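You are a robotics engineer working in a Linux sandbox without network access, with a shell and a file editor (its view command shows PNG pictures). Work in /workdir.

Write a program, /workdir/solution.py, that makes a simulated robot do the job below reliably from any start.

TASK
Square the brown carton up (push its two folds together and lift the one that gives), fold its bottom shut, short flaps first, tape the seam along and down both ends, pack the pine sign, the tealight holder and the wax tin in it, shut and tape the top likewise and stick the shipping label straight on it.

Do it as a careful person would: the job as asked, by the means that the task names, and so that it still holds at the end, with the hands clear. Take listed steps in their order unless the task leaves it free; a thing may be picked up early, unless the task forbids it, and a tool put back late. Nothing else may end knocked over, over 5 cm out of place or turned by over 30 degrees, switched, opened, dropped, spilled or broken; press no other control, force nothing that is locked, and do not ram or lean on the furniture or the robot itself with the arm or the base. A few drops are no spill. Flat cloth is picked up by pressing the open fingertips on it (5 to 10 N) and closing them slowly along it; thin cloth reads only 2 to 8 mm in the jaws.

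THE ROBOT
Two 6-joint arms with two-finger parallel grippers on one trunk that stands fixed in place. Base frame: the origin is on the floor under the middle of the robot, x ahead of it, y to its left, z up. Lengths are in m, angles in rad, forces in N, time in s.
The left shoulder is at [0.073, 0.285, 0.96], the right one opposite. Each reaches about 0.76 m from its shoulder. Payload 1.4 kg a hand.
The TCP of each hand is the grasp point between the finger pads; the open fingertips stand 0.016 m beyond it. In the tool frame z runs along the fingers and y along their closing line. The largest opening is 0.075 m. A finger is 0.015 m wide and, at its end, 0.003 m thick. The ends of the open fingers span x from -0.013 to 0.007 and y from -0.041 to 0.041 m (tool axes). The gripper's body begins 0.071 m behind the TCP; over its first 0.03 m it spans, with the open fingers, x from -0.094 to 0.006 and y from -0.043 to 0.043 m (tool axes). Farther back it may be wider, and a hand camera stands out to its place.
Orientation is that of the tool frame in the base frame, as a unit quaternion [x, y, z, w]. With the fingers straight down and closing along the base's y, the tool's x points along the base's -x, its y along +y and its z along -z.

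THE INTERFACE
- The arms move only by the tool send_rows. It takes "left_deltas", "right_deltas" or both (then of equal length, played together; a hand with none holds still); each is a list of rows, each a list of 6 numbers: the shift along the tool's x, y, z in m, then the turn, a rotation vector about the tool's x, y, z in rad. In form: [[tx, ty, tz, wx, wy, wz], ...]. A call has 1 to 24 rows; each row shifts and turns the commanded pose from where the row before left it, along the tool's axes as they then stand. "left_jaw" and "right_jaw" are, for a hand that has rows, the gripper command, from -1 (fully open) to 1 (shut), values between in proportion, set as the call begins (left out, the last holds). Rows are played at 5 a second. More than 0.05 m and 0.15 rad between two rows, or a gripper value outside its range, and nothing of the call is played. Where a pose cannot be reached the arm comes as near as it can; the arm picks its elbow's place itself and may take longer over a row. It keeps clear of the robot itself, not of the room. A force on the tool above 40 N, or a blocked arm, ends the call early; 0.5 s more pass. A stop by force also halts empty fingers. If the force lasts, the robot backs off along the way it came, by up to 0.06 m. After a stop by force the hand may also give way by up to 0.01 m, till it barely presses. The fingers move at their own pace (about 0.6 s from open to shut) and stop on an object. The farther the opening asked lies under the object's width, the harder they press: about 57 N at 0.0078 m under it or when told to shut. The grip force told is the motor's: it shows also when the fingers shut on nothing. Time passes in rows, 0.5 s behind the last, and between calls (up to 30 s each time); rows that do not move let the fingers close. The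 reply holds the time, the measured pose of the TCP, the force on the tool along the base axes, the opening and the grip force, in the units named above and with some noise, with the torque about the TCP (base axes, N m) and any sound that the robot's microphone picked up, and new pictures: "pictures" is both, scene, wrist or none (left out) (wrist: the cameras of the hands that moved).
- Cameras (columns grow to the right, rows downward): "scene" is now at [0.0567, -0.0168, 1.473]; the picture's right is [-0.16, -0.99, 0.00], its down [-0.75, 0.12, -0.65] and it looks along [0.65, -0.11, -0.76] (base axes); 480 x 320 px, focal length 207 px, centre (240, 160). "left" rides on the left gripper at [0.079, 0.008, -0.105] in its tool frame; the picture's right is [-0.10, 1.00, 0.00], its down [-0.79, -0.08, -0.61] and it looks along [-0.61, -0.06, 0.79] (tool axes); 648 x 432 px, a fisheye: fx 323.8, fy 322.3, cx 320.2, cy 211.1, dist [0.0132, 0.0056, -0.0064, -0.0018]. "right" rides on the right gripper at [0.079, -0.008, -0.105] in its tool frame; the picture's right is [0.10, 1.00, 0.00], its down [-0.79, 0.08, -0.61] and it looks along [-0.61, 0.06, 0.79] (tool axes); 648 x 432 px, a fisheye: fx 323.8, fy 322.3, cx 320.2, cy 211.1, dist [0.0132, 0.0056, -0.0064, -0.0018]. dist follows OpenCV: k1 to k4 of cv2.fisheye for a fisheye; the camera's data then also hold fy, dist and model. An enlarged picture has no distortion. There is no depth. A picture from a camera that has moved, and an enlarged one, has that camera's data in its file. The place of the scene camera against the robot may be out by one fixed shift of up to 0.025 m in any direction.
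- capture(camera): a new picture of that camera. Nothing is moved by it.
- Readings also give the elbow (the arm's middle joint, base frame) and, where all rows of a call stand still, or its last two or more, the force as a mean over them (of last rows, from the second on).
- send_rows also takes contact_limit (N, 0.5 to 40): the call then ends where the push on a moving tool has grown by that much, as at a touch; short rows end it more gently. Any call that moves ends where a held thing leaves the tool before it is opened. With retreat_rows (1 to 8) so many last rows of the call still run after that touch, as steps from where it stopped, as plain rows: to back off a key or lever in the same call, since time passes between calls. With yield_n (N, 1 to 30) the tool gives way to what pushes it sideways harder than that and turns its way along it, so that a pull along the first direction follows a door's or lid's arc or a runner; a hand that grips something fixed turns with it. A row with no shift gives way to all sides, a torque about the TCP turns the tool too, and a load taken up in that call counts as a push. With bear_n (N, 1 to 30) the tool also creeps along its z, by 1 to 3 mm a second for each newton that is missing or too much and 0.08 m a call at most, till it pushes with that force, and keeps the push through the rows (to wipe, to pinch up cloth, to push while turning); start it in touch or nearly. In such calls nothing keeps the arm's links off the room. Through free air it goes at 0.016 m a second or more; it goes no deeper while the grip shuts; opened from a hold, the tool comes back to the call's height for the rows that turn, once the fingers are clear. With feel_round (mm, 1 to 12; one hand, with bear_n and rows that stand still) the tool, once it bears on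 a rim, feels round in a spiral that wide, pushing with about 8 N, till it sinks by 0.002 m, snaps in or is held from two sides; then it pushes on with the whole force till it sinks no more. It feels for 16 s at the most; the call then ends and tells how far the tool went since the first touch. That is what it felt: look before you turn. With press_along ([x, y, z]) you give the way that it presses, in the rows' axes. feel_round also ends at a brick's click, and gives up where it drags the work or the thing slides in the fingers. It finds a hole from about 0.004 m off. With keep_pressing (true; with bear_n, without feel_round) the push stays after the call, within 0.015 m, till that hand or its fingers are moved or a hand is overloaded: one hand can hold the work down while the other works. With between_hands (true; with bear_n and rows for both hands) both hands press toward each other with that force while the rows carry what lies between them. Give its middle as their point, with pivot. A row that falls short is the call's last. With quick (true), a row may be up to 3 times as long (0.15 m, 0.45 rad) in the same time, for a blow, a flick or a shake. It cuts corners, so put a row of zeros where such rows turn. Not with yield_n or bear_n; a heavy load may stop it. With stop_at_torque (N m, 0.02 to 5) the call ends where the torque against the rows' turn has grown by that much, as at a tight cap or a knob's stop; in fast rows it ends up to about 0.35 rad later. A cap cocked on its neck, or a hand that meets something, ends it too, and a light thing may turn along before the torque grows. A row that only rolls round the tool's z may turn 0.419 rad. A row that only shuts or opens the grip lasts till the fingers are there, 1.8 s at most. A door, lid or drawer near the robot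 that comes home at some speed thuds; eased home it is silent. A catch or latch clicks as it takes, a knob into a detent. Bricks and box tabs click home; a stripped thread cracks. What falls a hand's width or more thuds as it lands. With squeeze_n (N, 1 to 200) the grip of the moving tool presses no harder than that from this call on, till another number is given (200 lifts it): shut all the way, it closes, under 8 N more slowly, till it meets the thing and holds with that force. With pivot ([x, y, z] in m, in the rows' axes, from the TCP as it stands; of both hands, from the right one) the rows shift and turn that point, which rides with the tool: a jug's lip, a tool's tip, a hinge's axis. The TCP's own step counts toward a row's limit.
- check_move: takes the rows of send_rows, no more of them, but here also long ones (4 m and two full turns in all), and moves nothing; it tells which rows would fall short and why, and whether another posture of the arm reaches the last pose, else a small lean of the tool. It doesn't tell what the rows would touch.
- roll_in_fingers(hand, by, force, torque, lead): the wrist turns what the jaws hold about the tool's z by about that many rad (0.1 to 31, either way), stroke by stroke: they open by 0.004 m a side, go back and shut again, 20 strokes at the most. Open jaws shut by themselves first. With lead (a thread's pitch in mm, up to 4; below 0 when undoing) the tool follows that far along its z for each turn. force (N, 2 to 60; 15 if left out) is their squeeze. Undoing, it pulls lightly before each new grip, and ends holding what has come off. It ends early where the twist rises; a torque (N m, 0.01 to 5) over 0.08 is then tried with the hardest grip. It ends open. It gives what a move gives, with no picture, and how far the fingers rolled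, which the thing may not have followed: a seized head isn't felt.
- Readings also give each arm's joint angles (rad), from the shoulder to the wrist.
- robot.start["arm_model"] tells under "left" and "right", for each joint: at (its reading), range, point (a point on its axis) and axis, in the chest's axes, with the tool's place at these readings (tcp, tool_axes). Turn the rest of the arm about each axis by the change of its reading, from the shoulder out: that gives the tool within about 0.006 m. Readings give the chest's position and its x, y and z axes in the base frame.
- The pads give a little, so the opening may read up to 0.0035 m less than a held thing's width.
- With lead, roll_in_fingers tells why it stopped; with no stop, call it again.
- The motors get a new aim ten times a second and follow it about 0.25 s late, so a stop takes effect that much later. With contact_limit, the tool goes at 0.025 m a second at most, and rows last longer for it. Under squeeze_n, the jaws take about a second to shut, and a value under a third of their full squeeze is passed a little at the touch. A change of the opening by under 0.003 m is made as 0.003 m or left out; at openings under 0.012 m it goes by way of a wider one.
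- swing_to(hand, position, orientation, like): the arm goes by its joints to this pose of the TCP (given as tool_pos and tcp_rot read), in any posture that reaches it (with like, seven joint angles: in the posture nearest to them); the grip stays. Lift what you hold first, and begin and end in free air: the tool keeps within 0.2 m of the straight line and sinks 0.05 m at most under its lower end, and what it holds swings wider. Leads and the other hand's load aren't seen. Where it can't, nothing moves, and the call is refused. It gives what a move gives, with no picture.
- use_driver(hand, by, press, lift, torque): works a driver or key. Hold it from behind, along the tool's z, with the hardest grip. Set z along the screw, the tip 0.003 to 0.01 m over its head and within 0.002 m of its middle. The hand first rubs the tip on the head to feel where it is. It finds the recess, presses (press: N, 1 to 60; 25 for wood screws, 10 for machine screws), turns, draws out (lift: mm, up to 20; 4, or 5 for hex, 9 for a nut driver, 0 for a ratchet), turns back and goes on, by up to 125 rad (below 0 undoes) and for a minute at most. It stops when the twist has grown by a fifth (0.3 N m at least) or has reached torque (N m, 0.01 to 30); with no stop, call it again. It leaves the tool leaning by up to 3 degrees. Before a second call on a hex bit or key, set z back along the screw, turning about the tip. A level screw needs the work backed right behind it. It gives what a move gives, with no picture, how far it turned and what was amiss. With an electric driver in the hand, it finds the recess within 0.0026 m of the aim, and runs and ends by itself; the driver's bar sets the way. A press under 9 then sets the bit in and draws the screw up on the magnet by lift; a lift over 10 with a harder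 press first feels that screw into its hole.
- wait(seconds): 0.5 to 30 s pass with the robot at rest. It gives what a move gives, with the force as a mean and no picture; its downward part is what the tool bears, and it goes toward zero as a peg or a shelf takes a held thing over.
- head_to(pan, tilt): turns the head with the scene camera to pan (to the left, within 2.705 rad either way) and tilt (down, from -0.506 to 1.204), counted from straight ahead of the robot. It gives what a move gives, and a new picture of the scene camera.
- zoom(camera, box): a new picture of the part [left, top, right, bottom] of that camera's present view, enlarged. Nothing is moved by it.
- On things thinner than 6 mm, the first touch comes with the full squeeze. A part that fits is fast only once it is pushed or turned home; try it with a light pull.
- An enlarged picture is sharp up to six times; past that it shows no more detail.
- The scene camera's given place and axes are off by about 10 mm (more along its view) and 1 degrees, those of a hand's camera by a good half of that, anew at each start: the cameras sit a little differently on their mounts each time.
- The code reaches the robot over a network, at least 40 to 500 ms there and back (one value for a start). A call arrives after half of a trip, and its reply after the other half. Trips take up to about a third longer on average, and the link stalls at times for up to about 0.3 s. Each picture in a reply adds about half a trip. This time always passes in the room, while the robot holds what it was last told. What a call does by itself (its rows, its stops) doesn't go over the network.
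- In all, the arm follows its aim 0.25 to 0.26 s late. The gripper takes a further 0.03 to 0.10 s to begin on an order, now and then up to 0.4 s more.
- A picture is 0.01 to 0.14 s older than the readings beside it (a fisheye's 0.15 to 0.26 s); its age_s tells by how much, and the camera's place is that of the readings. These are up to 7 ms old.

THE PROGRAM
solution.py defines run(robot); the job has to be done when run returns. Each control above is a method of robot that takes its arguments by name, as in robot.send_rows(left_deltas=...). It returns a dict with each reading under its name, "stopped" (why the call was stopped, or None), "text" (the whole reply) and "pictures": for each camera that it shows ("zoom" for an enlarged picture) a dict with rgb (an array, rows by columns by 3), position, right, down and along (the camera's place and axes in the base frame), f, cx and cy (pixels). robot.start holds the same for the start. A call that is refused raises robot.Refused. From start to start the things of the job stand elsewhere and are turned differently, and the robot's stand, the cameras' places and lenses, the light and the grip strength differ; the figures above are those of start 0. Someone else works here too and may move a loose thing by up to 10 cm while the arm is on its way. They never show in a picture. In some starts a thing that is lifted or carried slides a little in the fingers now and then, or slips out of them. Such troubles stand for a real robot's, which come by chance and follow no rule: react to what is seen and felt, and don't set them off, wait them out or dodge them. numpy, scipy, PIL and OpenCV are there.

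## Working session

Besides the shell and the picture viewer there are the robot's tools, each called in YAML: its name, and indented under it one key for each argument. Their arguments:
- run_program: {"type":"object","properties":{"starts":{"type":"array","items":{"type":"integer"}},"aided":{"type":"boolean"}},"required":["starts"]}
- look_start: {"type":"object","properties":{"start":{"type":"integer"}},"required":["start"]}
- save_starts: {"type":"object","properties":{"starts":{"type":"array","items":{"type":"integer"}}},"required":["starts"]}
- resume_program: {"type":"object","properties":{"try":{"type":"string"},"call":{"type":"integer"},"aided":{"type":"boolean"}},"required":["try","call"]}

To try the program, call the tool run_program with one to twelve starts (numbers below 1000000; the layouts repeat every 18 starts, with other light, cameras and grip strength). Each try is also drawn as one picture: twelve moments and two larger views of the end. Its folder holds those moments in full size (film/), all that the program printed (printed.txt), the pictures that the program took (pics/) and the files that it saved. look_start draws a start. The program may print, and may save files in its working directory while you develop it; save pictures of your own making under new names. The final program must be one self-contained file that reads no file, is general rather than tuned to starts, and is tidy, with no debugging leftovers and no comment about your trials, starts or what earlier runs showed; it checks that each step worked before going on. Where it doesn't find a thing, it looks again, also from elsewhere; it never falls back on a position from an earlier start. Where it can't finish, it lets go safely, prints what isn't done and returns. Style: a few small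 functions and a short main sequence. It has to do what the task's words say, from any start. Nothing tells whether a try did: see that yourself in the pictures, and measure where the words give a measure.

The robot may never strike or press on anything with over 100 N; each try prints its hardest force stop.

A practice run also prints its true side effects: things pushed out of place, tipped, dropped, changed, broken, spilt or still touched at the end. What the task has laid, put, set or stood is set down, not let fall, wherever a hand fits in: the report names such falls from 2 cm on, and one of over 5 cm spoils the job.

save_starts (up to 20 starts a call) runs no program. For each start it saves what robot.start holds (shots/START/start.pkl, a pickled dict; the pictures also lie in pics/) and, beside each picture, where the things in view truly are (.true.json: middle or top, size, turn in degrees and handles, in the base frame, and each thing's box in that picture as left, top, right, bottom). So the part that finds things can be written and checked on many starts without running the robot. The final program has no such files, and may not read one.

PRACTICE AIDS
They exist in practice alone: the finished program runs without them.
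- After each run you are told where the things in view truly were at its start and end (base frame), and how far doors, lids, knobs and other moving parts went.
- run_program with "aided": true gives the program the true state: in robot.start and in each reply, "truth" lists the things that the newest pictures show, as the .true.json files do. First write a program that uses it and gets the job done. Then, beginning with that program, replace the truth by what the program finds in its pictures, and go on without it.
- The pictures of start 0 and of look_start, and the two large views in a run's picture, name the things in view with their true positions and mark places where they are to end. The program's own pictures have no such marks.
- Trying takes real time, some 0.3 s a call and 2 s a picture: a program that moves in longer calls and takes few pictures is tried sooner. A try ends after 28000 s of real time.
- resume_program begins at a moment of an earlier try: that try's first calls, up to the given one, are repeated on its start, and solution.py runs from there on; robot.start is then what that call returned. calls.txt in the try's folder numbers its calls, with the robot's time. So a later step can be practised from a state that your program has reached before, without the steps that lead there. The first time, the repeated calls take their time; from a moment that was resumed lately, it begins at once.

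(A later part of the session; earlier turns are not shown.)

```bash
cd /workdir && cat src/d_head.py src/d_gauge.py dev/aid.py
```

```text
class Eyes:
    """The head camera, and what is known of the things on the table."""

    def __init__(self, robot, arms):
        self.robot, self.arms, self.things = robot, arms, arms.things
        self.mount, self.whole, self.site = np.zeros(6), None, None
        self.box, self.or_else, self.lying_gun, self.gun_places = Carton(on_table([0.4, 0]), 0, LYING, FLAT), [], None, {}

    def hidden(self, with_load=True):
        return np.vstack([self.arms.body(hand)[:None if with_load else BODY_BALLS] for hand in SIDE])

    def overview(self):
        self.whole = View(self.robot.head_to(pan=0, tilt=1.0)['pictures']['scene'], self.mount, None, self.hidden())
        return self.whole

    def look(self, point, size, with_load=True):
        """An enlarged picture that reaches size up and down from a point."""
        half = min(160, size * self.whole.focal / ((point - self.whole.eye) @ self.whole.axes[:, 2])) * np.array([1.5, 1])
        middle = np.clip(self.whole.project(point), half, [480, 320] - half)
        reply = self.robot.zoom(camera='scene', box=[int(v) for v in (*(middle - half), *(middle + half))])
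        return View(reply['pictures']['zoom'], self.mount, self.whole, self.hidden(with_load))

    def board(self, name, size, colour, near, swing):
        middle = self.whole.peak(colour, BOARD, 0.22, near, (0.28, 0.32))
        view, shape = self.look(middle, 0.24), slab(size, TABLE)
        x = fit(view, shape, colour, [*middle[:2], 0], 0.08, swing)
        if view.quality(shape(x), colour)[1] > 0.08:
            self.things[name] = standing(x, size, TABLE)
        expect(name in self.things, f'the {name} is not found')
        return view, shape, x

    def take_stock(self):
        """Find everything anew; gives the sights that the camera can be checked by."""
        self.overview()
        sights = [self.board('black board', BLACK_BOARD, 'black', (0.5, 0.38), 30),
                  self.board('red board', RED_BOARD, 'maroon', (0.45, -0.4), 90),
                  self.find_carton(self.whole.peak('card', TABLE + 0.03, 0.25, (0.42, 0), (0.25, 0.4)))]
        middle, board = self.box.middle, self.things['black board']
        self.things['feeder'] = Block(board.middle + board.axes @ [0.083, 0.072, 0.045], board.axes, np.array([0.069, 0.06, 0.0375]))
        self.things['leaflet'] = leaflet(fit(self.whole, leaflet_shape, 'grey', [middle[0] + 0.2, middle[1], 0], 0.13, 5))
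        self.gun()
        return sights

    def survey(self):
        """Find the things, and how the camera sits: by the things' sizes and by the robot's own plate."""
        self.mount[0] -= plate_offset(self.overview())
        self.mount = calibrate(self.take_stock() + [(self.whole, plate_shape, ZERO)], self.mount)
        self.take_stock()

    def gauge_arms(self):
        """The arms are not quite where they read. Find their faults from how their cameras and the head see the leaflet."""
        arms, sheet = self.arms, self.things['leaflet']
        head = self.look(sheet.middle - 0.1 * sheet.axes[:, 0], 0.2)
        sheet = leaflet(head.refine(leaflet_shape, [*(sheet.middle - sheet.axes @ [0.1, 0, 0.154])[:2], yaw_of(sheet.axes[:, 0])], [0.01, 0.01, 3]))
        head_marks, shots = marks(head.picture['rgb'], head.project, sheet), []
        for hand in SIDE:
            for pose in gauging_poses(arms, hand):
                with contextlib.suppress(Trouble):
                    arms.travel(**{hand: pose})
                    arms.reply = self.robot.wait(seconds=0.5)
                    picture = self.robot.capture(camera=hand)['pictures'][hand]
                    shots.append(hand_shot(hand, arms.angles(hand), picture, head, head_marks, sheet))
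            arms.park(hand)
            expect(sum(shot.hand == hand for shot in shots) >= 7, f'the {hand} hand does not see the leaflet')
        faults, miss = arm_faults(shots, head.eye, sheet)  # DEV print('gauge', len(shots), round(miss, 2), np.degrees(faults[:, :6]).round(1).tolist(), (1000 * faults[:, 6:]).round().tolist())
        expect(miss < 2.5, 'the arms are not gauged')
        self.mount[1] -= faults[:, 7].mean()
        faults[:, 7] -= faults[:, 7].mean()
        for hand, fault in zip(SIDE, faults):
            q = solve(hand, arms.aim(hand).tcp, arms.aim(hand).axes)[0]
            FAULTS[hand] = fault
            arms.arm[hand].aim = Pose(*chain(hand, q)[:2], ZERO, ZERO)

    def foresee(self, **changes):
        self.box = self.box._replace(**changes)
        self.things['carton'] = self.box.block()

    def shows_carton(self, view, box, plainly):
        shown, edges, colour = view.quality(solid(box.faces()), 'card')
        return shown > 0.25 and (edges > 0.16 and colour > 0.25 or not plainly and edges > 0.085 and colour > 0.5)

    def carton_place(self):
        """The carton, when only its place can have changed."""
        return self.carton(stiff=True)

    def carton(self, stiff=False, **changes):
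        """The carton, looked for where it should be after the given changes, and then around there."""
        self.foresee(**changes)
        view = self.look(self.box.block().middle, 0.19)
        box = fit_carton(view, self.box, stiff=stiff)
        if np.abs(np.subtract(box.flaps, self.box.flaps)).max() > 25:
            box = fit_carton(view, box._replace(skew=self.box.skew))
        if self.shows_carton(view, box, True):
            self.foresee(**box._asdict())
        else:
            self.find_carton(self.box.middle, box)
        self.or_else = []
        return self.box

    def find_carton(self, middle, *likely):
        """Look for the carton in a wide picture, in each of the ways that it may lie."""
        view, found = self.look(middle, 0.27), list(likely)
        for box in (self.box, *self.or_else):
            for skew in (FLAT, 32, 54, 83) if box.turns == LYING else (90,):
                guess = box._replace(foot=on_table(middle), skew=skew)
                found.append(fit_carton(view, guess._replace(foot=2 * guess.foot - on_table(guess.middle)), 0.11, 40))
            found.append(fit_carton(view, box))
        box = max(found, key=lambda box: view.merit(solid(box.faces()), 'card') * (1.15 if any(box is other for other in likely) else 1))
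        expect(self.shows_carton(view, box, False), 'the carton is not found')
        self.box = box
        self.foresee()
        return view, lambda x: solid(box._replace(foot=on_table(x), yaw=x[2], skew=FLAT).faces()), carton_numbers(box)[:3]

    def good(self, name):
        """One of the goods, looked for around where it was, then all over the right half of the table."""
        board = self.things['red board']
        was, (colour, swing) = self.things.get(name, board), COLOUR_AND_SWING[name]
        for middle, reach in ((was.middle, 0.11), (board.middle, 0.2), (board.middle + 0.25 * LEFT, 0.2)):
            view = self.look(middle, reach + 0.05)
            x = fit(view, good_shape(name, BOARD), colour, [*middle[:2], yaw_of(was.axes[:, 0])], reach, swing)
            foot = BOARD if board.gap(on_table(x) + 0.005 * UP) < 0 else TABLE
            x = fit(view, good_shape(name, foot), colour, x, 0.016, min(swing, 5))
            shown, edges, coloured = view.quality(good_shape(name, foot)(x), colour)  # DEV overlay(view, '%s q%.2f %.2f %.2f' % (name, shown, edges, coloured), good_shape(name, foot)(x))
            if shown > 0.3 and edges > 0.15 and coloured > 0.5:
                self.things[name] = standing(x, GOODS[name], foot)
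                return self.things[name]
        raise Trouble(f'the {name} is not found')

    def label(self):
        """The label on its feeder; its x points away from the robot."""
        was, shape = self.things.get('label', self.things['feeder']), slab(LABEL, LABEL_HEIGHT)
        view = self.look(was.middle, 0.15)
        x = fit(view, shape, 'white', [*view.peak('white', LABEL_HEIGHT, 0.07, was.middle, (0.11, 0.11))[:2], yaw_of(was.axes[:, 0])], 0.024, 15)
        shown, edges, coloured = view.quality(shape(x), 'white')  # DEV overlay(view, 'label q%.2f %.2f %.2f' % (shown, edges, coloured), shape(x)); print('label', x)
        expect(shown > 0.3 and edges > 0.15 and coloured > 0.5, 'the label is not found')
        self.things['label'] = standing(x, LABEL, LABEL_HEIGHT)
        return self.things['label']

    def held_label(self, tcp, axes):
        """The middle of the hanging label's free end, and the way that it points."""
        view, edge = self.look(tcp + 0.05 * axes[:, 2], 0.11, with_load=False), tcp - 0.004 * axes[:, 2]
        x = np.array([*edge[:2], yaw_of(axes[:, 2]), edge[2], 0, -np.degrees(np.arcsin(axes[2, 2])), 20])
        x = view.search(hanging_label, x, view.paint('white'), 0.02, 10, 0.004)[0]
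        x = view.refine(hanging_label, x, [0.01, 0.01, 4, 0.003, 3, 5, 10], (8, 6, 3, 2))
        shown, edges, coloured = view.quality(hanging_label(x), 'white')  # DEV overlay(view, 'held q%.2f %.2f %.2f' % (shown, edges, coloured), hanging_label(x)); print('held label', x, self.th().get('shipping label'))
        expect(edges > 0.15 and coloured > 0.4, 'the label is not seen in the hand')
        start, run = hanging_label(x)[1][-1]
        return start + run / 2, x[2]

    def stuck_label(self, place):
        """By how much the label that lies near a place on the carton is askew."""
        view, shape = self.look(place, 0.12), slab(LABEL, place[2] - 0.002)
        x = fit(view, shape, 'white', [*place[:2], self.box.yaw + 90], 0.04, 20)  # DEV overlay(view, 'stuck q%.2f %.2f %.2f' % view.quality(shape(x), 'white'), shape(x)); print('stuck', np.round(1000 * (x[:2] - place[:2])), round(x[2] - 90 - self.box.yaw, 1), self.th().get('shipping label'))
        expect(view.quality(shape(x), 'white')[2] > 0.5, 'the label is not on the carton')
        return x[2] - 90 - self.box.yaw

    def foresee_gun(self, gun):
        self.lying_gun, self.things['gun'] = gun, gun.block()

    def gun(self):
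        """The lying gun, looked for where it should be and by its red hub."""
        def shape(x):
            return gun_shape(lying_gun(x))

        board = self.things['black board'].middle
        view = self.look(board, 0.22)
        found = [fit(view, shape, 'red', [*view.peak('red', BOARD + 0.055, 0.075, board, (0.28, 0.28))[:2], 0], 0.009, 180)]
        if self.lying_gun:
            roll = self.lying_gun.roller + self.lying_gun.axes @ ROLL
            known = np.array([*roll[:2], yaw_of(self.lying_gun.axes[:, 0])])
            found += [known, fit(view, shape, 'red', known, 0.012, 5)]
        x = max(found, key=lambda x: view.merit(shape(x), 'red'))
        expect(view.quality(shape(x), 'red')[1] > 0.14, 'the tape gun is not found')
        self.foresee_gun(lying_gun(x))
        return self.lying_gun

    def held_gun(self, guess):
        view = self.look(guess.roller + guess.axes @ [-0.1, 0.03, 0], 0.14, with_load=False)
        gun = fit_held_gun(view, guess, self.arms.where('left', ZERO))
        expect(view.quality(gun_shape(gun), 'red')[1] > 0.1, 'the tape gun is not seen in the hand')
        return gun


# ---------------------------------------------------------------- gauging the arms

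FAULT_SPREAD = np.array([0.011, 0.014, 0.014, 0.09, 0.02, 0.035, 0.02, 0.015, 0.005])
CAMERA_AT, CAMERA_SIGHT = np.array([0.079, 0, -0.105]), unit([-0.45, 0, 0.89])
Shot = namedtuple('Shot', 'hand q at head_rays hand_rays')


def gauging_poses(arms, hand, count=12):
    """Postures, as unlike as can be, in which the hand's camera faces the leaflet."""
    sheet = arms.things['leaflet']
    q = arms.chance.uniform(LOW + 0.2, HIGH - 0.2, (300000, 6))
    tcp, axes, _ = chain(hand, q)
    sight = sheet.middle - 0.1 * sheet.axes[:, 0] - tcp - axes @ CAMERA_AT
    q = q[(np.abs((tcp - [0.38, 0.08 * SIDE[hand], 0.94]) / [0.13, 0.23, 0.11]).max(1) < 1) & (axes[:, 2, 2] < 0.1) & (norm(sight) < 0.55)
          & ((unit(sight) * (axes @ CAMERA_SIGHT)).sum(1) > cos(33)) & (unit(sight) @ sheet.axes[:, 0] > cos(55))]
    q = q[arms.clearance(arms.arm[hand].balls(q)) > 0.04]
    chosen = [0]
    while len(chosen) < count:
        chosen.append(norm(q[:, None] - q[chosen]).min(1).argmax())
    q = q[chosen][np.argsort(q[chosen, 5])]
    return [Pose(tcp, axes, ZERO, ZERO) for tcp, axes in zip(*chain(hand, q)[:2])]


def on_page(sheet, spots):
    """Points on the leaflet's face, by millimetres from a corner."""
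    return sheet.middle + (0.001 * spots - [0.23, 0.17]) @ sheet.axes[:, 1:].T - 0.1 * sheet.axes[:, 0]


def marks(rgb, project, sheet):
    """Striking points of the leaflet as a picture shows it, and their descriptions."""
    pixels = project(on_page(sheet, np.stack(np.meshgrid(np.arange(460), np.arange(340)), -1))).astype(np.float32)
    page = cv2.remap(cv2.cvtColor(rgb, cv2.COLOR_RGB2GRAY), pixels, None, cv2.INTER_LINEAR)
    spots, looks = cv2.SIFT_create(contrastThreshold=0.012).detectAndCompute(cv2.GaussianBlur(page, (0, 0), 1), None)
    return np.array([spot.pt for spot in spots]), looks


def hand_shot(hand, q, picture, head, head_marks, sheet):
    """The rays from the head, and from the hand's camera in the tool's axes, to the same points of the leaflet."""
    def fisheye(points):
        d = (points - picture['position']) @ np.column_stack([picture[k] for k in ('right', 'down', 'along')])
        off = np.minimum(1.5, np.arctan2(norm(d[..., :2]), d[..., 2]))[..., None]
        bent = off * np.polyval([*picture['dist'][::-1], 1], off ** 2)
        return [picture['cx'], picture['cy']] + bent * unit(d[..., :2]) * [picture['f'], picture['fy']] - 0.5

    (spots, looks), (tcp, axes, _) = marks(picture['rgb'], fisheye, sheet), chain(hand, q, AS_TOLD)
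    expect(len(spots) > 12, 'the leaflet is not in view')
    pairs = np.array([(spots[a.queryIdx], head_marks[0][a.trainIdx])
                      for a, b in cv2.BFMatcher().knnMatch(looks, head_marks[1], k=2) if a.distance < 0.8 * b.distance])
    expect(len(pairs) > 12, 'the leaflet is not in view')
    pairs = pairs[cv2.findHomography(pairs[:, 0], pairs[:, 1], cv2.RANSAC, 2.0)[1][:, 0] > 0]
    expect(len(np.unique(pairs[:, 1].round(-1), axis=0)) > 12, 'the leaflet is not in view')
    seen, known = on_page(sheet, pairs[np.linspace(0, len(pairs) - 1, 32).astype(int)]).swapaxes(0, 1)
    return Shot(hand, q + sag(hand, q), (picture['position'] - tcp) @ axes, unit(known - head.eye), unit(seen - picture['position']) @ axes)


def arm_faults(shots, eye, sheet):
    """The faults of both arms that bring the shots into line, and by how many pixels they then still miss.
    The leaflet and the hands' cameras may be a little off as well."""
    groups = [Shot(*map(np.array, zip(*(shot for shot in shots if shot.hand == hand)))) for hand in SIDE]

    def misses(x):
        normal, found = unit(sheet.axes @ [1, 0.01 * x[0], 0.015 * x[1]]), []
        depth = (sheet.middle - 0.1 * sheet.axes[:, 0] - eye) @ normal + 0.003 * x[2]
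        for hand, shot, own in zip(SIDE, groups, x[3:].reshape(2, -1)):
            tcp, axes, _ = chain(hand, shot.q, FAULT_SPREAD * own[:9])
            points = eye + shot.head_rays * depth / (shot.head_rays @ normal)[..., None]
            rays = unit((points - tcp[:, None]) @ axes - (shot.at + 0.004 * own[9:12])[:, None])
            found.append(324 * (rays @ Rot.from_rotvec(0.006 * own[12:]).as_matrix() - shot.hand_rays))
        return np.concatenate(found).reshape(-1, 3)

    def weighed(x, scale):
        miss = misses(x)
        return np.concatenate([(miss / (1 + (norm(miss)[:, None] / scale) ** 2) ** 0.35).ravel() / 3.5, x])

    x = np.zeros(33)
    for scale in (30, 8, 3):
        x = least_squares(weighed, x, args=[scale]).x
    return FAULT_SPREAD * x[3:].reshape(2, -1)[:, :9], np.median(norm(misses(x)))


# ======== development only: truth-backed eyes, logging ========
import pickle, os
np.set_printoptions(precision=3, suppress=True, linewidth=160)
def carton_fit(th):
    def model(x):
        K=Rot.from_rotvec(x[3:6]).as_matrix(); H,L,W=K.T; a=x[6]; d=-np.cos(a)*L+np.sin(a)*W; n=np.sin(a)*L+np.cos(a)*W; o=x[:3]
        side={'front':(o-0.075*d-0.00175*W,L,0.051),'back':(o+0.075*d+0.00175*W,-L,0.051),'left':(o+0.105*L+0.00175*n,d,0.047),'right':(o-0.105*L-0.00175*n,-d,0.047)}
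        r=[]
        for k,(p,ax,h) in side.items():
            t=th.get('brown carton %s wall'%k)
            if t: r+=[*(p-t['centre']),*(0.1*(H+t['axis'])),0.1*(a-np.radians(180-t['now'] if k=='back' else t['now']))]
            for e,sg in (('bottom',1),('top',-1)):
                t=th.get('brown carton %s %s flap'%(k,e))
                if t: r+=[*(p-sg*h*H-t['pivot']),*(0.1*(sg*ax-t['axis']))]
        return r+[1e-5*(a-np.pi/2)]*7
    top=None
    for b in (0,1.57,-1.57,3.0):
        s=least_squares(model,[0.4,0,0.82,0,b,0,1.4])
        if top is None or s.cost<top.cost: top=s
        if top.cost<2e-5: break
    x=top.x
    return x[:3],Rot.from_rotvec(x[3:6]).as_matrix(),np.degrees(x[6])
def true_carton(th,old):
    o,K,a=carton_fit(th); yaw=yaw_of(K[:,1])-90; H=yawed(yaw).T@K[:,0]
    pitch=np.degrees(np.arctan2(-H[2],H[0])); turns=int(round(pitch/90))%4
    foot=on_table(o+(0.075*cos(a)*K[:,1] if turns==0 else 0))
    names={1:('front bottom','back bottom','left bottom','right bottom'),3:('back top','front top','left top','right top')}.get(turns)
    flaps=tuple(th.get('brown carton %s flap'%n,{'now':old.flaps[i]})['now'] for i,n in enumerate(names)) if names else (0,0,0,0)
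    box=Carton(foot,yaw,turns,a,flaps)
    return box,(wrap(pitch,90),np.degrees(np.arcsin(K[2,1])),o[2]-box.middle[2])
def true_gun(t,G0):
    c=np.array(t['centre']); d=np.array(t['handles'][0])-c
    def f(w):
        G=Rot.from_rotvec(w).as_matrix()@G0; n=G[:,0]
        return [*((G@[-0.0935,-0.017,0]-d)/0.0005),(np.degrees(np.arccos(np.clip(G[2,2],-1,1)))-t['tilt'])/0.3,*(0.02*w),wrap(yaw_of(n)-t['yaw'])/0.5]
    G=yawed(t['yaw']) if t['tilt']<3 else Rot.from_rotvec(least_squares(f,np.zeros(3)).x).as_matrix()@G0
    return Gun(c+G@[0.1415,-0.0505,0],G)
def true_block(t):
    lo,hi=t['foot_top_z']; return Block(np.array([*t['centre'][:2],(lo+hi)/2]),yawed(t['yaw']),np.array([*t['size'][:2],hi-lo])/2)
LAST={}
def overlay(v,name,*shapes):
    im=(v.picture['rgb']*(0.65+0.35*v.open)[...,None]).astype(np.uint8)
    for s in shapes:
        for u in v.project(Sketch(s,v.eye,0.005).points): cv2.circle(im,tuple(int(k) for k in np.round(u)),0,(0,255,255),-1)
    cv2.putText(im,'%d %s'%(CALLS[0],name),(4,14),0,0.5,(255,255,0),1); cv2.imwrite('o_%04d.jpg'%CALLS[0],im[...,::-1])
def show_box(b): return '%d (%.3f %.3f) y%.0f a%.0f%s'%(b.turns,*b.foot[:2],b.yaw,b.skew,np.round(b.flaps).astype(int) if b.turns%2 else '')
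class DevEyes(Eyes):
    said=None
    def look(s,*a,**k):
        s.view=v=Eyes.look(s,*a,**k); import sys; pic=dict(v.picture); pic['rgb']=cv2.imencode('.png',pic['rgb'])[1]
        with open('data.pkl','ab') as f:
            pickle.dump(dict(tag=sys._getframe(1).f_code.co_name,call=CALLS[0],pic=pic,truth=LAST.get('truth'),mount=s.mount.copy(),box=s.box and tuple(s.box),hidden=s.hidden(k.get('with_load',True)),
                whole=None if s.whole.picture is getattr(s,'kept',None) else s.whole.picture,pose={h:s.arms.reading(h) for h in SIDE},things={k:tuple(t) for k,t in s.things.items()}),f)
        s.kept=s.whole.picture; return v
    def th(s): return {t['name']:t for t in LAST.get('truth') or []}
    def shows_carton(s,view,box,plainly):
        ok=Eyes.shows_carton(s,view,box,plainly); q=view.quality(solid(box.faces()),'card'); overlay(view,show_box(box)+' q%.2f %.2f %.2f'%q,solid(box.faces())); text='BOX '+show_box(box); th=s.th()
        if sum('wall' in n or 'flap' in n for n in th)>=4:
            t,off=true_carton(th,box); e=1000*(box.foot-t.foot)[:2]
            if t.turns!=box.turns or np.abs(e).max()>6 or abs(t.yaw-box.yaw)>2.5 or abs(t.skew-box.skew)>2.5 or np.abs(np.subtract(t.flaps,box.flaps)).max()>6: text+=' TRUE '+show_box(t)
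            if max(abs(off[0]),abs(off[1]))>2.5: text+=' OFF %.0f %.0f'%off[:2]
        else: text+=' ?'
        if not ok or q[1]<0.13: text+=' Q %.2f %.2f %.2f'%q
        if not ok or s.said is None or s.said.turns!=box.turns or norm(s.said.foot-box.foot)>0.004 or np.abs(carton_numbers(s.said)-carton_numbers(box)).max()>2.5 or 'TRUE' in text: log(s.arms,text)
        s.said=box; return ok
    def gun(s):
        try: g=Eyes.gun(s)
        except Trouble: overlay(s.view,'no gun'); raise
        overlay(s.view,'gun q%.2f %.2f %.2f'%s.view.quality(gun_shape(g),'red'),gun_shape(g)); t=s.th().get('red tape gun')
        if t and norm(g.roller-true_gun(t,g.axes).roller)>0.007: log(s.arms,'gun err %s tilt %s'%(np.round(1000*(g.roller-true_gun(t,g.axes).roller)),t['tilt']))
        return g
    def held_gun(s,guess):
        try: g=Eyes.held_gun(s,guess)
        except Trouble: overlay(s.view,'no held gun',gun_shape(guess)); raise
        overlay(s.view,'held q%.2f %.2f %.2f'%s.view.quality(gun_shape(g),'red'),gun_shape(g)); t=s.th().get('red tape gun')
        log(s.arms,'held gun off %s %s true %s'%(np.round(1000*(g.roller-guess.roller)),np.degrees(Rot.from_matrix(g.axes@guess.axes.T).as_rotvec()).round(),np.round(1000*(true_gun(t,g.axes).roller-guess.roller)) if t else '?'))
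        return g
import builtins
LOUD=[False]
def print(*a):
    with open('log.txt','a') as f: builtins.print(*a,file=f)
    if LOUD[0]: builtins.print(*a)
def say(*a):
    print(*a)
    if not LOUD[0]: builtins.print(*a)
def troubled(arms,eyes,title,trouble):
    import traceback; tb=traceback.extract_tb(trouble.__traceback__)
    say('#%d T %s: %s'%(CALLS[0],'>'.join(f.name for f in tb[1:] if f.name not in ('g','expect','move','traced_move','call')),str(trouble)[:110])); save()
    if eyes.whole is not None: overlay(eyes.look(eyes.box.middle+0.04*UP,0.27),'trouble')
def steps(arms,eyes,last=99):
    while STEP[0]<min(last+1,len(STEPS)):
        log(arms,'STEP %d %s'%(STEP[0],STEPS[STEP[0]][0])); save()
        if not attempt(arms,eyes,*STEPS[STEP[0]]): say('FAILED step',STEP[0],'#%d'%CALLS[0]); return
        STEP[0]+=1
    save(); say('DONE to step',STEP[0]-1,'#%d'%CALLS[0])
def log(arms,text): print('%4.0f #%d %s'%(arms.reply['time'],CALLS[0],text))
CALLS=[0]
class Counted:
    def __init__(s,r): s._r=r; s.start=r.start; s.Refused=r.Refused
    def __getattr__(s,n):
        def call(**k):
            CALLS[0]+=1; r=getattr(s._r,n)(**k); LAST['truth']=r.get('truth')
            extra=[l for l in r.get('text','').split('\n') if l and not l.startswith(('time','left','right','chest','head','stops so far','stopped in','picture','zoom','truth'))]
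            extra+=[l.replace('out of reach, approached as far as the arm can:','') for l in r.get('text','').split('\n') if 'out of reach' in l]
            if extra and n=='send_rows': print('     #%d'%CALLS[0],' | '.join(extra)[:150])
            return r
        return call
def traced(name):
    f=globals()[name]
    def g(arms,*a,**k):
        log(arms,'> '+name); save(); return f(arms,*a,**k)
    g.__name__=name; globals()[name]=g
for n in 'lay_out push_folds press_over shift stand_up lay_down ease_short_flaps fold_short_flaps fold_long_flaps tow pick_gun tack run_strip pick_good stow_good peel_label lay_label rub_label let_go'.split(): traced(n)
CROP=np.s_[80:293,160:480]; ONLY=None; TRACE=set(); SHOW='wrist'; FORCES=False; SPLIT=0; LOCAL=False
def fmt(v): return '('+' '.join('%d'%round(k) for k in v)+')'
_move=Arms.move
def move(s,*a,**k):
    import sys; fr=sys._getframe(1); name=fr.f_code.co_name
    n=min([len(k[h]) if isinstance(k[h],list) else 1 for h in SIDE if h in k])
    if name in TRACE and SPLIT and n>SPLIT:
        for i in range(0,n,SPLIT): traced_move(s,name,*a,**{**k,'rest':k.get('rest',0) if i+SPLIT>=n else 0,**{h:k[h][i:i+SPLIT] for h in SIDE if h in k}})
    else: traced_move(s,name,*a,**k)
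def traced_move(s,name,*a,**k):
    _move(s,*a,**k)
    if name in TRACE:
        hands=[h for h in SIDE if h in k]; text=' '.join('%s%s%s'%(h[0].upper(),fmt(1000*s.lag(h)),'F'+fmt(s.reply[h+'_force']) if FORCES else '') for h in hands); th={}
        for h in ([h for h in hands if ONLY in (None,h)] if SHOW=='wrist' else ['zoom'] if SHOW=='zoom' else []):
            if h=='zoom': v=EYE[0].look(np.mean([s.aim(h).point for h in hands],0),0.16); im=v.picture['rgb'].copy()
            else: r=s.robot.capture(camera=h); im=cv2.resize(r['pictures'][h]['rgb'][CROP],(480,320),interpolation=cv2.INTER_CUBIC); im=(255*(im/255)**0.7).astype(np.uint8)
            th.update({t['name']:t for t in LAST['truth'] or []})
            cv2.putText(im,'%d %s %s'%(CALLS[0],name,h),(4,14),0,0.5,(255,255,0),1); cv2.imwrite('o_%04d.jpg'%CALLS[0],im[...,::-1])
        if sum('wall' in n or 'flap' in n for n in th)>=2:
            t,off=true_carton(th,EYE[0].box); text+=' T '+show_box(t)+(' OFF %.0f %.0f %.3f'%off if max(abs(off[0]),abs(off[1]),500*abs(off[2]))>2.5 else '')
            if LOCAL:
                o,K,_=carton_fit(th); text+=' in '+' '.join(fmt(1000*K.T@(s.where(h)-o))+fmt(100*K.T@s.reading(h)[1][:,2]) for h in hands)
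            elif t.turns==0: text+=''.join(' %s%.0f'%(''.join(w[0] for w in n.split()[2:4]),v['now']) for n,v in th.items() if 'flap' in n and abs(v['now'])>1)
        if 'red tape gun' in th and len(s.arm['left'].held):
            b=EYE[0].box; g0=MORE.get('hold',WORK_HOLD).gun(*s.reading('left')); g=true_gun(th['red tape gun'],g0.axes)
            text+=' G%s rot%s apart %.0f'%(fmt(1000*(g.roller-b.top)@b.axes),fmt(np.degrees(Rot.from_matrix(g.axes@g0.axes.T).as_rotvec())@b.axes),1000*apart(s.body('left'),s.body('right')))
        log(s,' .%s %s'%(name[:5],text))
Arms.move=move; EYE=[]
_route=Arms.route
def route(s,hand,goal,other,ignore):
    q=_route(s,hand,goal,other,ignore); b=s.arm[hand].balls(q); g=np.minimum(s.clearance(b,ignore),apart(b,other))
    if g.min()<min(0.012,g[0]-0.004,g[-1]-0.004): print('     #%d ROUTE'%CALLS[0],hand,np.round(1000*g[::2]).astype(int))
    return q
Arms.route=route
_row=Arm.row
def row(s,aim):
    q,m=joints(s.name,[aim])
    if m[0]<-0.03 and CALLS[0]!=getattr(s,'warned',None): s.warned=CALLS[0]; print('     #%d REACH'%CALLS[0],s.name,aim.point,q[0].round(1),m.round(2))
    return _row(s,aim)
Arm.row=row

STEP=[0]
def save(name=None):
    e=EYE[0]; a=e.arms
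    if e.whole is None: return
    st=dict(e={k:(tuple(v) if isinstance(v,tuple) else v) for k,v in e.__dict__.items() if k in('mount','box','site','table_edge','lying_gun')},whole=e.whole.picture,
        things={k:tuple(t) for k,t in a.things.items()},arm={h:{k:(tuple(v) if k in ('aim','origin') and v is not None else v) for k,v in a.arm[h].__dict__.items()} for h in SIDE},calls=CALLS[0],time=a.reply['time'],at=np.r_[a.reading('left')[0],a.reading('right')[0]],
        more={k:tuple(v) for k,v in e.gun_places.items()},step=STEP[0],faults=dict(FAULTS),q=np.r_[a.angles('left'),a.angles('right')])
    pickle.dump(st,open('s_%d.pkl'%CALLS[0],'wb'))
    if name: log(a,'saved '+name)
MORE={}
def restore(run):
    import glob; p=np.r_[EYE[0].arms.angles('left'),EYE[0].arms.angles('right')]
    st=min((pickle.load(open(f,'rb')) for f in glob.glob('/workdir/runs/%s/s_*.pkl'%(run if '_' in run else run+'_*'))),key=lambda st:0.01*abs(st.get('time',0)-EYE[0].arms.reply['time'])+0.3*norm(st['q']-p)); FAULTS.update(st['faults']); e=EYE[0]; a=e.arms; e.__dict__.update(st['e']); e.box=Carton(*e.box); e.lying_gun=Gun(*e.lying_gun); e.whole=View(st['whole'],e.mount)
    a.things.update({k:Block(*t) for k,t in st['things'].items()}); CALLS[0]=st['calls']; e.gun_places={k:Gun(*v) for k,v in st['more'].items()}; STEP[0]=st.get('step',0)
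    if abs(st['time']-a.reply['time'])>0.6: print('RESTORE MISMATCH',st['time'],a.reply['time'])
    for h in SIDE: a.arm[h].__dict__.update(st['arm'][h]); a.arm[h].aim=Pose(*a.arm[h].aim); a.arm[h].origin=a.arm[h].origin and Pose(*a.arm[h].origin)
def run(robot):
    import traceback
    robot=Counted(robot); arms=Arms(robot)
    EYE.append(EYES(robot,arms))
    try: main(arms,EYE[0])
    except Trouble as e: say('#%d TROUBLE %s'%(CALLS[0],e))
    except Exception: say(traceback.format_exc()[-700:])
    robot.head_to(pan=2.5,tilt=-0.4)
EYES=DevEyes

def peek(arms,hand,eye,target,name='peek'):
    """wrist camera at eye looking at target"""
    c=np.array([0.079,0,-0.105]); v=unit(np.array([-0.61,0,0.79])); C=frame(v,np.array([0.79,0,0.61])); best_=None
    for spin in range(0,360,20):
        R=frame(target-eye,UP+0.01*AHEAD)@yawed(spin)@C.T; p=Pose(eye,R,ZERO,c); r=arms.room(opening=0,**{hand:[p]})
        if best_ is None or r>best_[0]: best_=r,p
    if best_[0]<0: print('peek no room',best_[0]); return
    arms.travel(opening=0,**{hand:best_[1]}); im=arms.robot.capture(camera=hand)['pictures'][hand]['rgb']; im=cv2.resize(im[56:376,84:564],(480,320)); im=(255*(im/255)**0.7).astype(np.uint8)
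    cv2.putText(im,'%d %s %s'%(CALLS[0],name,hand),(4,14),0,0.5,(255,255,0),1); cv2.imwrite('o_%04d.jpg'%CALLS[0],im[...,::-1])
def ends(arms,eyes):
    b=eyes.box
    for h in SIDE: peek(arms,h,b.top+SIDE[h]*0.27*b.along+0.12*UP-0.05*b.across,b.top+SIDE[h]*0.105*b.along-0.03*UP)
    arms.park()
```

```bash
cd /workdir && cat dev/l.sh; for s in 3 7 14; do echo "=== $s"; sh dev/l.sh 145 $s "STEP 1" 70; done
```

```text
# l.sh run start from-pattern [n]
f=/workdir/runs/$1_start$2/log.txt; echo "== $2"; sed -n "/$3/,\$p" $f | grep -v "^level\|gun err\|tips\| span \|^Trouble" | sed 's/np.float64//g; s/the commanded pose.*//' | cut -c1-170 | awk '{k=$0; sub(/^ *[0-9]+ #[0-9]+ /,"",k); if(k!=p) print; p=k}' | head -${4:-40}
=== 3
== 3
 236 #123 STEP 1 laying the tape gun aside
 236 #124 > pick_gun
 262 #138 STEP 2 squaring the carton up
 262 #139 > lay_out
 262 #139 > push_folds
 288 #152 BOX 0 (0.395 0.065) y-5 a2
 288 #152 > lay_out
 288 #152 > push_folds
 311 #165 > lay_out
 311 #165 > push_folds
 330 #177 BOX 0 (0.399 0.065) y-5 a50
 340 #181 BOX 0 (0.391 -0.091) y-6 a68
 356 #185 BOX 0 (0.393 -0.108) y-7 a71
 356 #185 > press_over
 380 #194 BOX 0 (0.383 -0.128) y-4 a92
 380 #194 STEP 3 standing it bottom up
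 380 #195 > stand_up
((0.05, 40, -1), (0.019432185429721322))
 408 #209 BOX 1 (0.426 0.048) y14 a94[-16   3   6  -4] TRUE 1 (0.398 0.052) y27 a79[ 0 -8  0  0] OFF -7 9 Q 0.97 0.06 0.92
 408 #210 BOX 1 (0.432 0.046) y23 a83[-21  12   5  -4] TRUE 1 (0.398 0.052) y28 a80[ 0 -7  0  0] OFF -7 10 Q 0.99 0.09 0.95
 408 #210 STEP 4 easing the short bottom flaps
 408 #210 > ease_short_flaps
 408 #211 BOX 1 (0.434 0.047) y24 a84[-25  10   4  -7] TRUE 1 (0.398 0.052) y28 a80[ 0 -7  0  0] OFF -7 10 Q 0.98 0.07 0.96
 408 #212 BOX 1 (0.434 0.047) y24 a84[-25  10   4  -7] TRUE 1 (0.398 0.052) y28 a80[ 0 -7  0  0] OFF -7 10 Q 0.98 0.08 0.95
#212 T ease_bottom>ease_short_flaps>carton>find_carton: the carton is not found
 408 #213 > let_go
     #214 REACH left [0.455 0.093 1.049] [-0.1  0.7  1.   1.6 -0.9 -1.7] [-0.07]
     #215 REACH right [ 0.217 -0.5    1.028] [-0.9  0.1  1.5  1.6 -0.  -0. ] [-0.04]
     #216 REACH left [0.468 0.128 1.081] [-0.   0.7  0.8  1.7 -0.9 -1.6] [-0.16]
     #216 REACH right [ 0.219 -0.504  1.055] [-0.9  0.1  1.4  1.6 -0.  -0. ] [-0.06]
 427 #221 BOX 1 (0.474 0.165) y23 a82[ 0 -2 -3 -2]
 427 #222 > ease_short_flaps
     #224 REACH right [0.517 0.029 1.003] [ 0.7  1.   0.3  1.4 -0.2  0.4] [-0.11]
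     #225 REACH right [0.516 0.064 1.015] [ 0.7  1.   0.3  1.3 -0.2  0.4] [-0.25]
 438 #227 BOX 1 (0.471 0.179) y22 a82[ 0 -2 -3 -2] TRUE 1 (0.470 0.175) y22 a78[ 0 -3 -1  2] Q 0.85 0.16 0.98
 438 #228 BOX 1 (0.471 0.175) y23 a78[ 1 -3 -6 -2]
     #228 REACH right [0.515 0.066 1.004] [ 0.7  1.   0.3  1.3 -0.3  0.4] [-0.2]
     #229 REACH right [0.512 0.075 0.96 ] [ 0.8  1.1  0.3  1.3 -0.3  0.5] [-0.06]
     #230 REACH right [0.512 0.075 0.96 ] [ 0.8  1.1  0.3  1.3 -0.3  0.5] [-0.06]
     #231 REACH right [0.512 0.075 0.96 ] [ 0.8  1.1  0.3  1.3 -0.3  0.5] [-0.06]
#232 T ease_bottom>ease_short_flaps: a short flap is not between the fingers
FAILED step 4 #233
=== 7
== 7
 234 #126 STEP 1 laying the tape gun aside
 234 #127 > pick_gun
 264 #142 STEP 2 squaring the carton up
 264 #143 > lay_out
 278 #152 BOX 0 (0.403 -0.031) y1 a2
 278 #152 > push_folds
 296 #164 BOX 0 (0.403 -0.033) y-1 a52
 302 #167 BOX 0 (0.409 -0.095) y-3 a68
 318 #171 BOX 0 (0.406 -0.118) y-4 a71
 318 #171 > press_over
 341 #180 BOX 0 (0.399 -0.141) y-3 a90
 341 #180 STEP 3 standing it bottom up
 341 #181 > stand_up
((0.05, 40, 1), (0.01793006950888186))
 370 #196 BOX 1 (0.387 -0.029) y2 a82[ 3 -3 -3  3]
 370 #196 STEP 4 easing the short bottom flaps
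 370 #196 > ease_short_flaps
 370 #197 BOX 1 (0.387 -0.029) y2 a82[ 3 -3 -2 -1]
 392 #207 STEP 5 folding the short bottom flaps
 392 #208 BOX 1 (0.405 -0.034) y0 a90[  3  -3 -12 -12]
 416 #221 BOX 1 (0.421 -0.038) y0 a87[ 3 -2 98 99]
 416 #221 STEP 6 shutting and taping the bottom
 416 #222 BOX 1 (0.421 -0.038) y0 a87[ 3 -3 99 96] TRUE 1 (0.421 -0.033) y0 a87[  1  -3 102 102]
 416 #222 > fold_long_flaps
 416 #222 > tow
 416 #223 BOX 1 (0.421 -0.038) y0 a87[ 3 -3 99 96] TRUE 1 (0.421 -0.033) y0 a87[  1  -3 102 102]
 421 #225 BOX 1 (0.421 -0.038) y0 a87[ 3 -3 99 96] TRUE 1 (0.421 -0.034) y0 a87[  1  -3 102 102]
 427 #229 BOX 1 (0.395 -0.030) y-25 a87[ 3 -3 91 84] TRUE 1 (0.393 -0.026) y-25 a87[ 1 -4 93 95]
 436 #233 BOX 1 (0.395 -0.028) y-26 a88[ 4 24 93 84] TRUE 1 (0.395 -0.024) y-26 a89[ 1 24 93 95]
 452 #244 BOX 1 (0.400 -0.028) y-26 a88[87 24 92 85] TRUE 1 (0.398 -0.023) y-27 a88[90 22 93 95]
 469 #255 BOX 1 (0.382 -0.022) y-29 a89[76 87 90 90] TRUE 1 (0.378 -0.020) y-28 a88[80 90 93 96]
#255 T seal>fold_long_flaps: the long flaps are not shut
 469 #256 > let_go
 483 #265 BOX 1 (0.389 -0.033) y-36 a86[56 52 94 88] ?
 483 #267 > fold_long_flaps
 483 #267 > tow
 494 #271 BOX 1 (0.387 -0.029) y-37 a87[57 52 93 89]
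 500 #276 BOX 1 (0.416 -0.042) y-28 a86[60 52 91 90]
 502 #278 BOX 1 (0.414 -0.020) y-27 a97[63 51 20 82] TRUE 1 (0.407 -0.027) y-27 a88[64 53 92 95]
 504 #280 BOX 1 (0.402 -0.032) y-27 a93[62 52 12 76] TRUE 1 (0.396 -0.035) y-27 a88[64 53 92 95]
 519 #285 BOX 1 (0.402 -0.041) y-24 a84[54 28 91  3] TRUE 1 (0.395 -0.033) y-27 a87[53 32 92 95] OFF 3 -0 Q 0.72 0.15 0.93
 519 #286 BOX 1 (0.402 -0.041) y-24 a84[54 28 91  3] TRUE 1 (0.395 -0.033) y-27 a87[53 32 92 95] OFF 3 -0
 537 #297 BOX 1 (0.391 -0.033) y-26 a87[87  9 93 88] TRUE 1 (0.389 -0.029) y-26 a88[90 42 92 95]
 554 #308 BOX 1 (0.335 -0.014) y-47 a92[ 86  97  93 -14] TRUE 1 (0.333 -0.011) y-45 a90[53 90 93 95] OFF -5 5 Q 0.89 0.14 0.87
 554 #309 BOX 1 (0.333 -0.013) y-47 a92[ 93  92  96 -13] TRUE 1 (0.333 -0.011) y-45 a90[53 90 93 95] OFF -5 5
 554 #309 > pick_gun
 572 #318 BOX 1 (0.333 -0.014) y-46 a91[ 97  98 108 -13] TRUE 1 (0.331 -0.011) y-45 a90[53 90 92 95] OFF -5 5 Q 0.95 0.15 0.84
 572 #319 BOX 1 (0.333 -0.014) y-46 a91[ 97  98 108 -13] TRUE 1 (0.331 -0.011) y-45 a90[53 90 92 95] OFF -5 5
 581 #322 held gun off [ -9. -12.   3.] [-3.  2.  0.] true [-2.  1. -2.]
 581 #322 > tack
 593 #328 BOX 1 (0.346 -0.004) y-46 a88[ 55  52 108 -12] TRUE 1 (0.344 -0.000) y-46 a88[52 53 92 94]
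#328 T seal: the tack does not hold
FAILED step 6 #329
=== 14
== 14
 275 #130 STEP 1 laying the tape gun aside
 275 #131 > pick_gun
     #135 left hand  row 5 (row 5: the arm would meet the robot's body; short by 0.006 m and 0.0 rad)
#135 T move_gun>pick_gun>play: the arm was stopped: out of reach
 282 #136 > let_go
 293 #145 BOX 0 (0.333 -0.012) y1 a2 ?
 293 #147 > pick_gun
     #151 left hand  row 5 (row 5: the arm would meet the robot's body; short by 0.008 m and 0.0 rad)
#151 T move_gun>pick_gun>play: the arm was stopped: out of reach
FAILED step 1 #152
```

```bash
cd /workdir && cat dev/oo.py; ls runs/145_start3 | head -80 | tr '\n' ' '; python dev/oo.py 145 3 1 3:194,195,209,210,213,221 7:196,244,255
```

```text
import sys,glob,cv2,numpy as np
# oo.py run cols scale start:call,call ...
a=sys.argv[1:]; ims=[]
for spec in a[3:]:
    s,calls=spec.split(':')
    fs=sorted(glob.glob('/workdir/runs/%s_start%s/o_*.jpg'%(a[0],s)))
    for c in calls.split(','):
        if '-' in c: lo,hi=map(int,c.split('-')); ims+=[cv2.imread(f) for f in fs if lo<=int(f[-8:-4])<=hi]
        else: ims.append(cv2.imread(min(fs,key=lambda f:abs(int(f[-8:-4])-int(c)))))
cols,sc=int(a[1]),float(a[2]); ims=[cv2.resize(i,None,fx=sc,fy=sc,interpolation=cv2.INTER_AREA) for i in ims]; ims+=[ims[0]*0]*(-len(ims)%cols)
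cv2.imwrite('/workdir/pics/a.png',np.vstack([np.hstack(ims[i:i+cols]) for i in range(0,len(ims),cols)])); print(len(ims))
calls.txt data.pkl film film.png log.txt o_0008.jpg o_0009.jpg o_0013.jpg o_0014.jpg o_0099.jpg o_0100.jpg o_0101.jpg o_0102.jpg o_0103.jpg o_0124.jpg o_0125.jpg o_0127.jpg o_0138.jpg o_0139.jpg o_0140.jpg o_0142.jpg o_0152.jpg o_0153.jpg o_0155.jpg o_0165.jpg o_0166.jpg o_0168.jpg o_0177.jpg o_0181.jpg o_0185.jpg o_0186.jpg o_0188.jpg o_0194.jpg o_0195.jpg o_0197.jpg o_0198.jpg o_0200.jpg o_0209.jpg o_0210.jpg o_0211.jpg o_0212.jpg o_0213.jpg o_0221.jpg o_0222.jpg o_0223.jpg o_0224.jpg o_0227.jpg o_0228.jpg o_0233.jpg pics printed.txt s_103.pkl s_123.pkl s_124.pkl s_138.pkl s_139.pkl s_152.pkl s_165.pkl s_185.pkl s_194.pkl s_195.pkl s_210.pkl s_212.pkl s_213.pkl s_222.pkl s_232.pkl solution.py 9
```

View /workdir/pics/a.png

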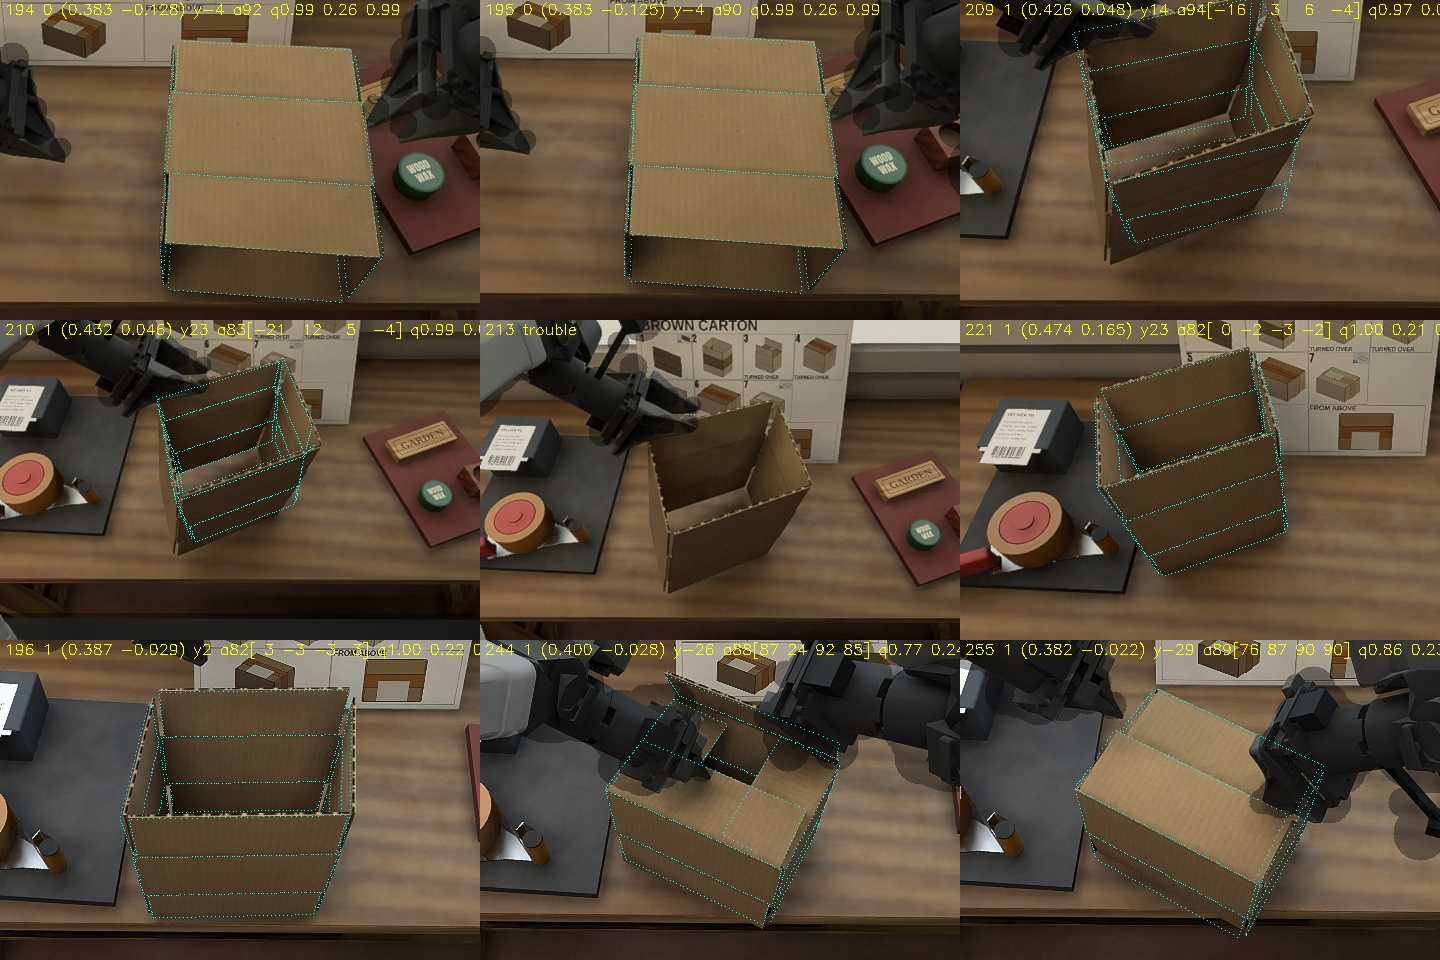

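```bash
cd /workdir && cat dev/b.sh dev/sub.py dev/lo.py; cat dev/m3.py; cat dev/off.py | head -40
```

```text
cd /workdir; cat src/[a-c]*.py $(ls src/d_*.py 2>/dev/null) src/[e-y]*.py dev/aid.py dev/$1.py | sed 's/  # DEV /; /' > solution.py; python3 -m py_compile solution.py
def sub(f,a,b):
    f='/workdir/'+f; s=open(f).read(); assert s.count(a)==1,(f,a,s.count(a)); open(f,'w').write(s.replace(a,b))
def func(f,name,text):
    import re
    f='/workdir/'+f; s=open(f).read(); m=re.search(r'^( *)def %s\('%name,s,re.M); assert m,name; ind=m.group(1)
    e=re.search(r'\n\n+(?= {0,%d}\S)'%len(ind),s[m.start():]); end=m.start()+e.start() if e else len(s.rstrip('\n'))
    open(f,'w').write(s[:m.start()]+text.strip('\n')+s[end:])
exec(open('/workdir/dev/off.py').read())
import json,types
def layout(i):
    st=pickle.load(open(f'/workdir/shots/{i}/start.pkl','rb')); arms=Arms(types.SimpleNamespace(start=st)); e=Eyes(None,arms)
    try:
        d=pickle.load(open(f'/workdir/dev/lay{i}.pkl','rb'))
    except FileNotFoundError:
        th={}
        for c in ('scene','left','right'):
            for t in json.load(open(f'/workdir/shots/{i}/pics/000_{c}.true.json'))['things']: th.setdefault(t['name'],t)
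        v=View(st['pictures']['scene'],np.zeros(6),None,e.hidden()); t=th['brown carton inside']; yaw=t['yaw']+90; c=on_table(np.array(t['top'])+0.045*yawed(yaw)[:,0]); box=Carton(c,yaw,0,2)
        T=arms.things
        def seen(name,size,col,near,swing,add):
            if name in th: return {'centre':th[name]['centre'],'yaw':th[name]['yaw']}
            x=fit(v,slab(size,TABLE),col,[*v.peak(col,BOARD,0.22,near,(0.28,0.32))[:2],0],0.08,swing); print('(seen',name,x.round(2),')'); return {'centre':x,'yaw':x[2]-add}
        b=seen('black work board',BLACK_BOARD,'black',(0.5,0.38),30,90); r=seen('red work board',RED_BOARD,'maroon',(0.45,-0.4),90,0)
        T['black board']=board=standing([*b['centre'][:2],b['yaw']+90],BLACK_BOARD,TABLE); T['red board']=standing([*r['centre'][:2],r['yaw']],RED_BOARD,TABLE)
        T['feeder']=Block(board.middle + board.axes @ [0.083, 0.072, 0.045], board.axes, np.array([0.069, 0.06, 0.0375]))
        T['leaflet']=leaflet(fit(v, leaflet_shape, 'grey', [box.middle[0] + 0.2, box.middle[1], 0], 0.13, 5))
        stand=gun_stand(arms); T['gun']=stand.block()
        d=dict(things={k:tuple(t) for k,t in T.items()},edge=table_edge(v,box.middle),box=tuple(box),stand=tuple(stand),th=th); pickle.dump(d,open(f'/workdir/dev/lay{i}.pkl','wb'))
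    arms.things.update({k:Block(*t) for k,t in d['things'].items()}); e.table_edge=d['edge']; e.box=Carton(*d['box']); e.site=choose_site(arms,e.box); e.stand=Gun(*d['stand']); e.th=d['th']
    return arms,e
def why(arms,hand,poses,ignore=('carton',),opening=0):
    q,m=joints(hand,poses); b=balls(hand,q,opening,arms.arm[hand].held); lim=np.minimum(q-LOW,HIGH-q).min(0)
    out={'J%d'%(lim.argmin()+1):lim.min()/6,'reach':m.min()/6+1e-6,'table':(b[...,2]-TABLE-b[...,3]).min(),'plate':(PLATE.gap(b[...,:3])-b[...,3]).min(),'self':apart(b[...,:2,:],b[...,11:,:]).min()}
    out.update({n:(t.gap(b[...,:3])-b[...,3]).min() for n,t in arms.things.items() if n not in ignore}); k=min(out,key=out.get); return '%s %.0f'%(k[:5],1000*out[k])
TRACE={'stand_up'}; SHOW='wrist'; SPLIT=1; LOCAL=True; ONLY='left'
def main(arms,eyes):
    restore('141'); LOUD[0]=True
    stand_up(arms,eyes)
# offline helpers: exec(open('dev/off.py').read())
import glob,pickle,sys
exec(''.join(open(f).read() for f in sorted(glob.glob('/workdir/src/[a-y]*.py'))+['/workdir/dev/aid.py']).replace('  # DEV ','; '))
def records(run):
    f=open(glob.glob('/workdir/runs/%s*/data.pkl'%run)[0],'rb'); whole=None
    while True:
        try: d=pickle.load(f)
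        except EOFError: return
        if d['whole'] is not None: whole=View(d['whole'],d['mount'])
        whole.remount(d['mount']); d['pic']['rgb']=cv2.imdecode(d['pic']['rgb'],1); d['w']=whole
        d['view']=lambda d=d:View(d['pic'],d['mount'],d['w'],d['hidden']); d['th']={t['name']:t for t in d['truth'] or []}
        yield d
def drawn(v,text,*shapes):
    im=(v.picture['rgb']*(0.65+0.35*v.open)[...,None]).astype(np.uint8)
    for s in shapes:
        for u in v.project(Sketch(s,v.eye,0.005).points): cv2.circle(im,tuple(int(k) for k in np.round(u)),0,(0,255,255),-1)
    cv2.putText(im,text,(4,14),0,0.5,(255,255,0),1); return im[...,::-1]
def sheet(ims,cols=3,sc=1.0):
    ims=[cv2.resize(i,None,fx=sc,fy=sc,interpolation=cv2.INTER_AREA) for i in ims]; ims+=[ims[0]*0]*(-len(ims)%cols)
    cv2.imwrite('/workdir/pics/a.png',np.vstack([np.hstack(ims[i:i+cols]) for i in range(0,len(ims),cols)]))
LOUD[0]=True; print=builtins.print
```

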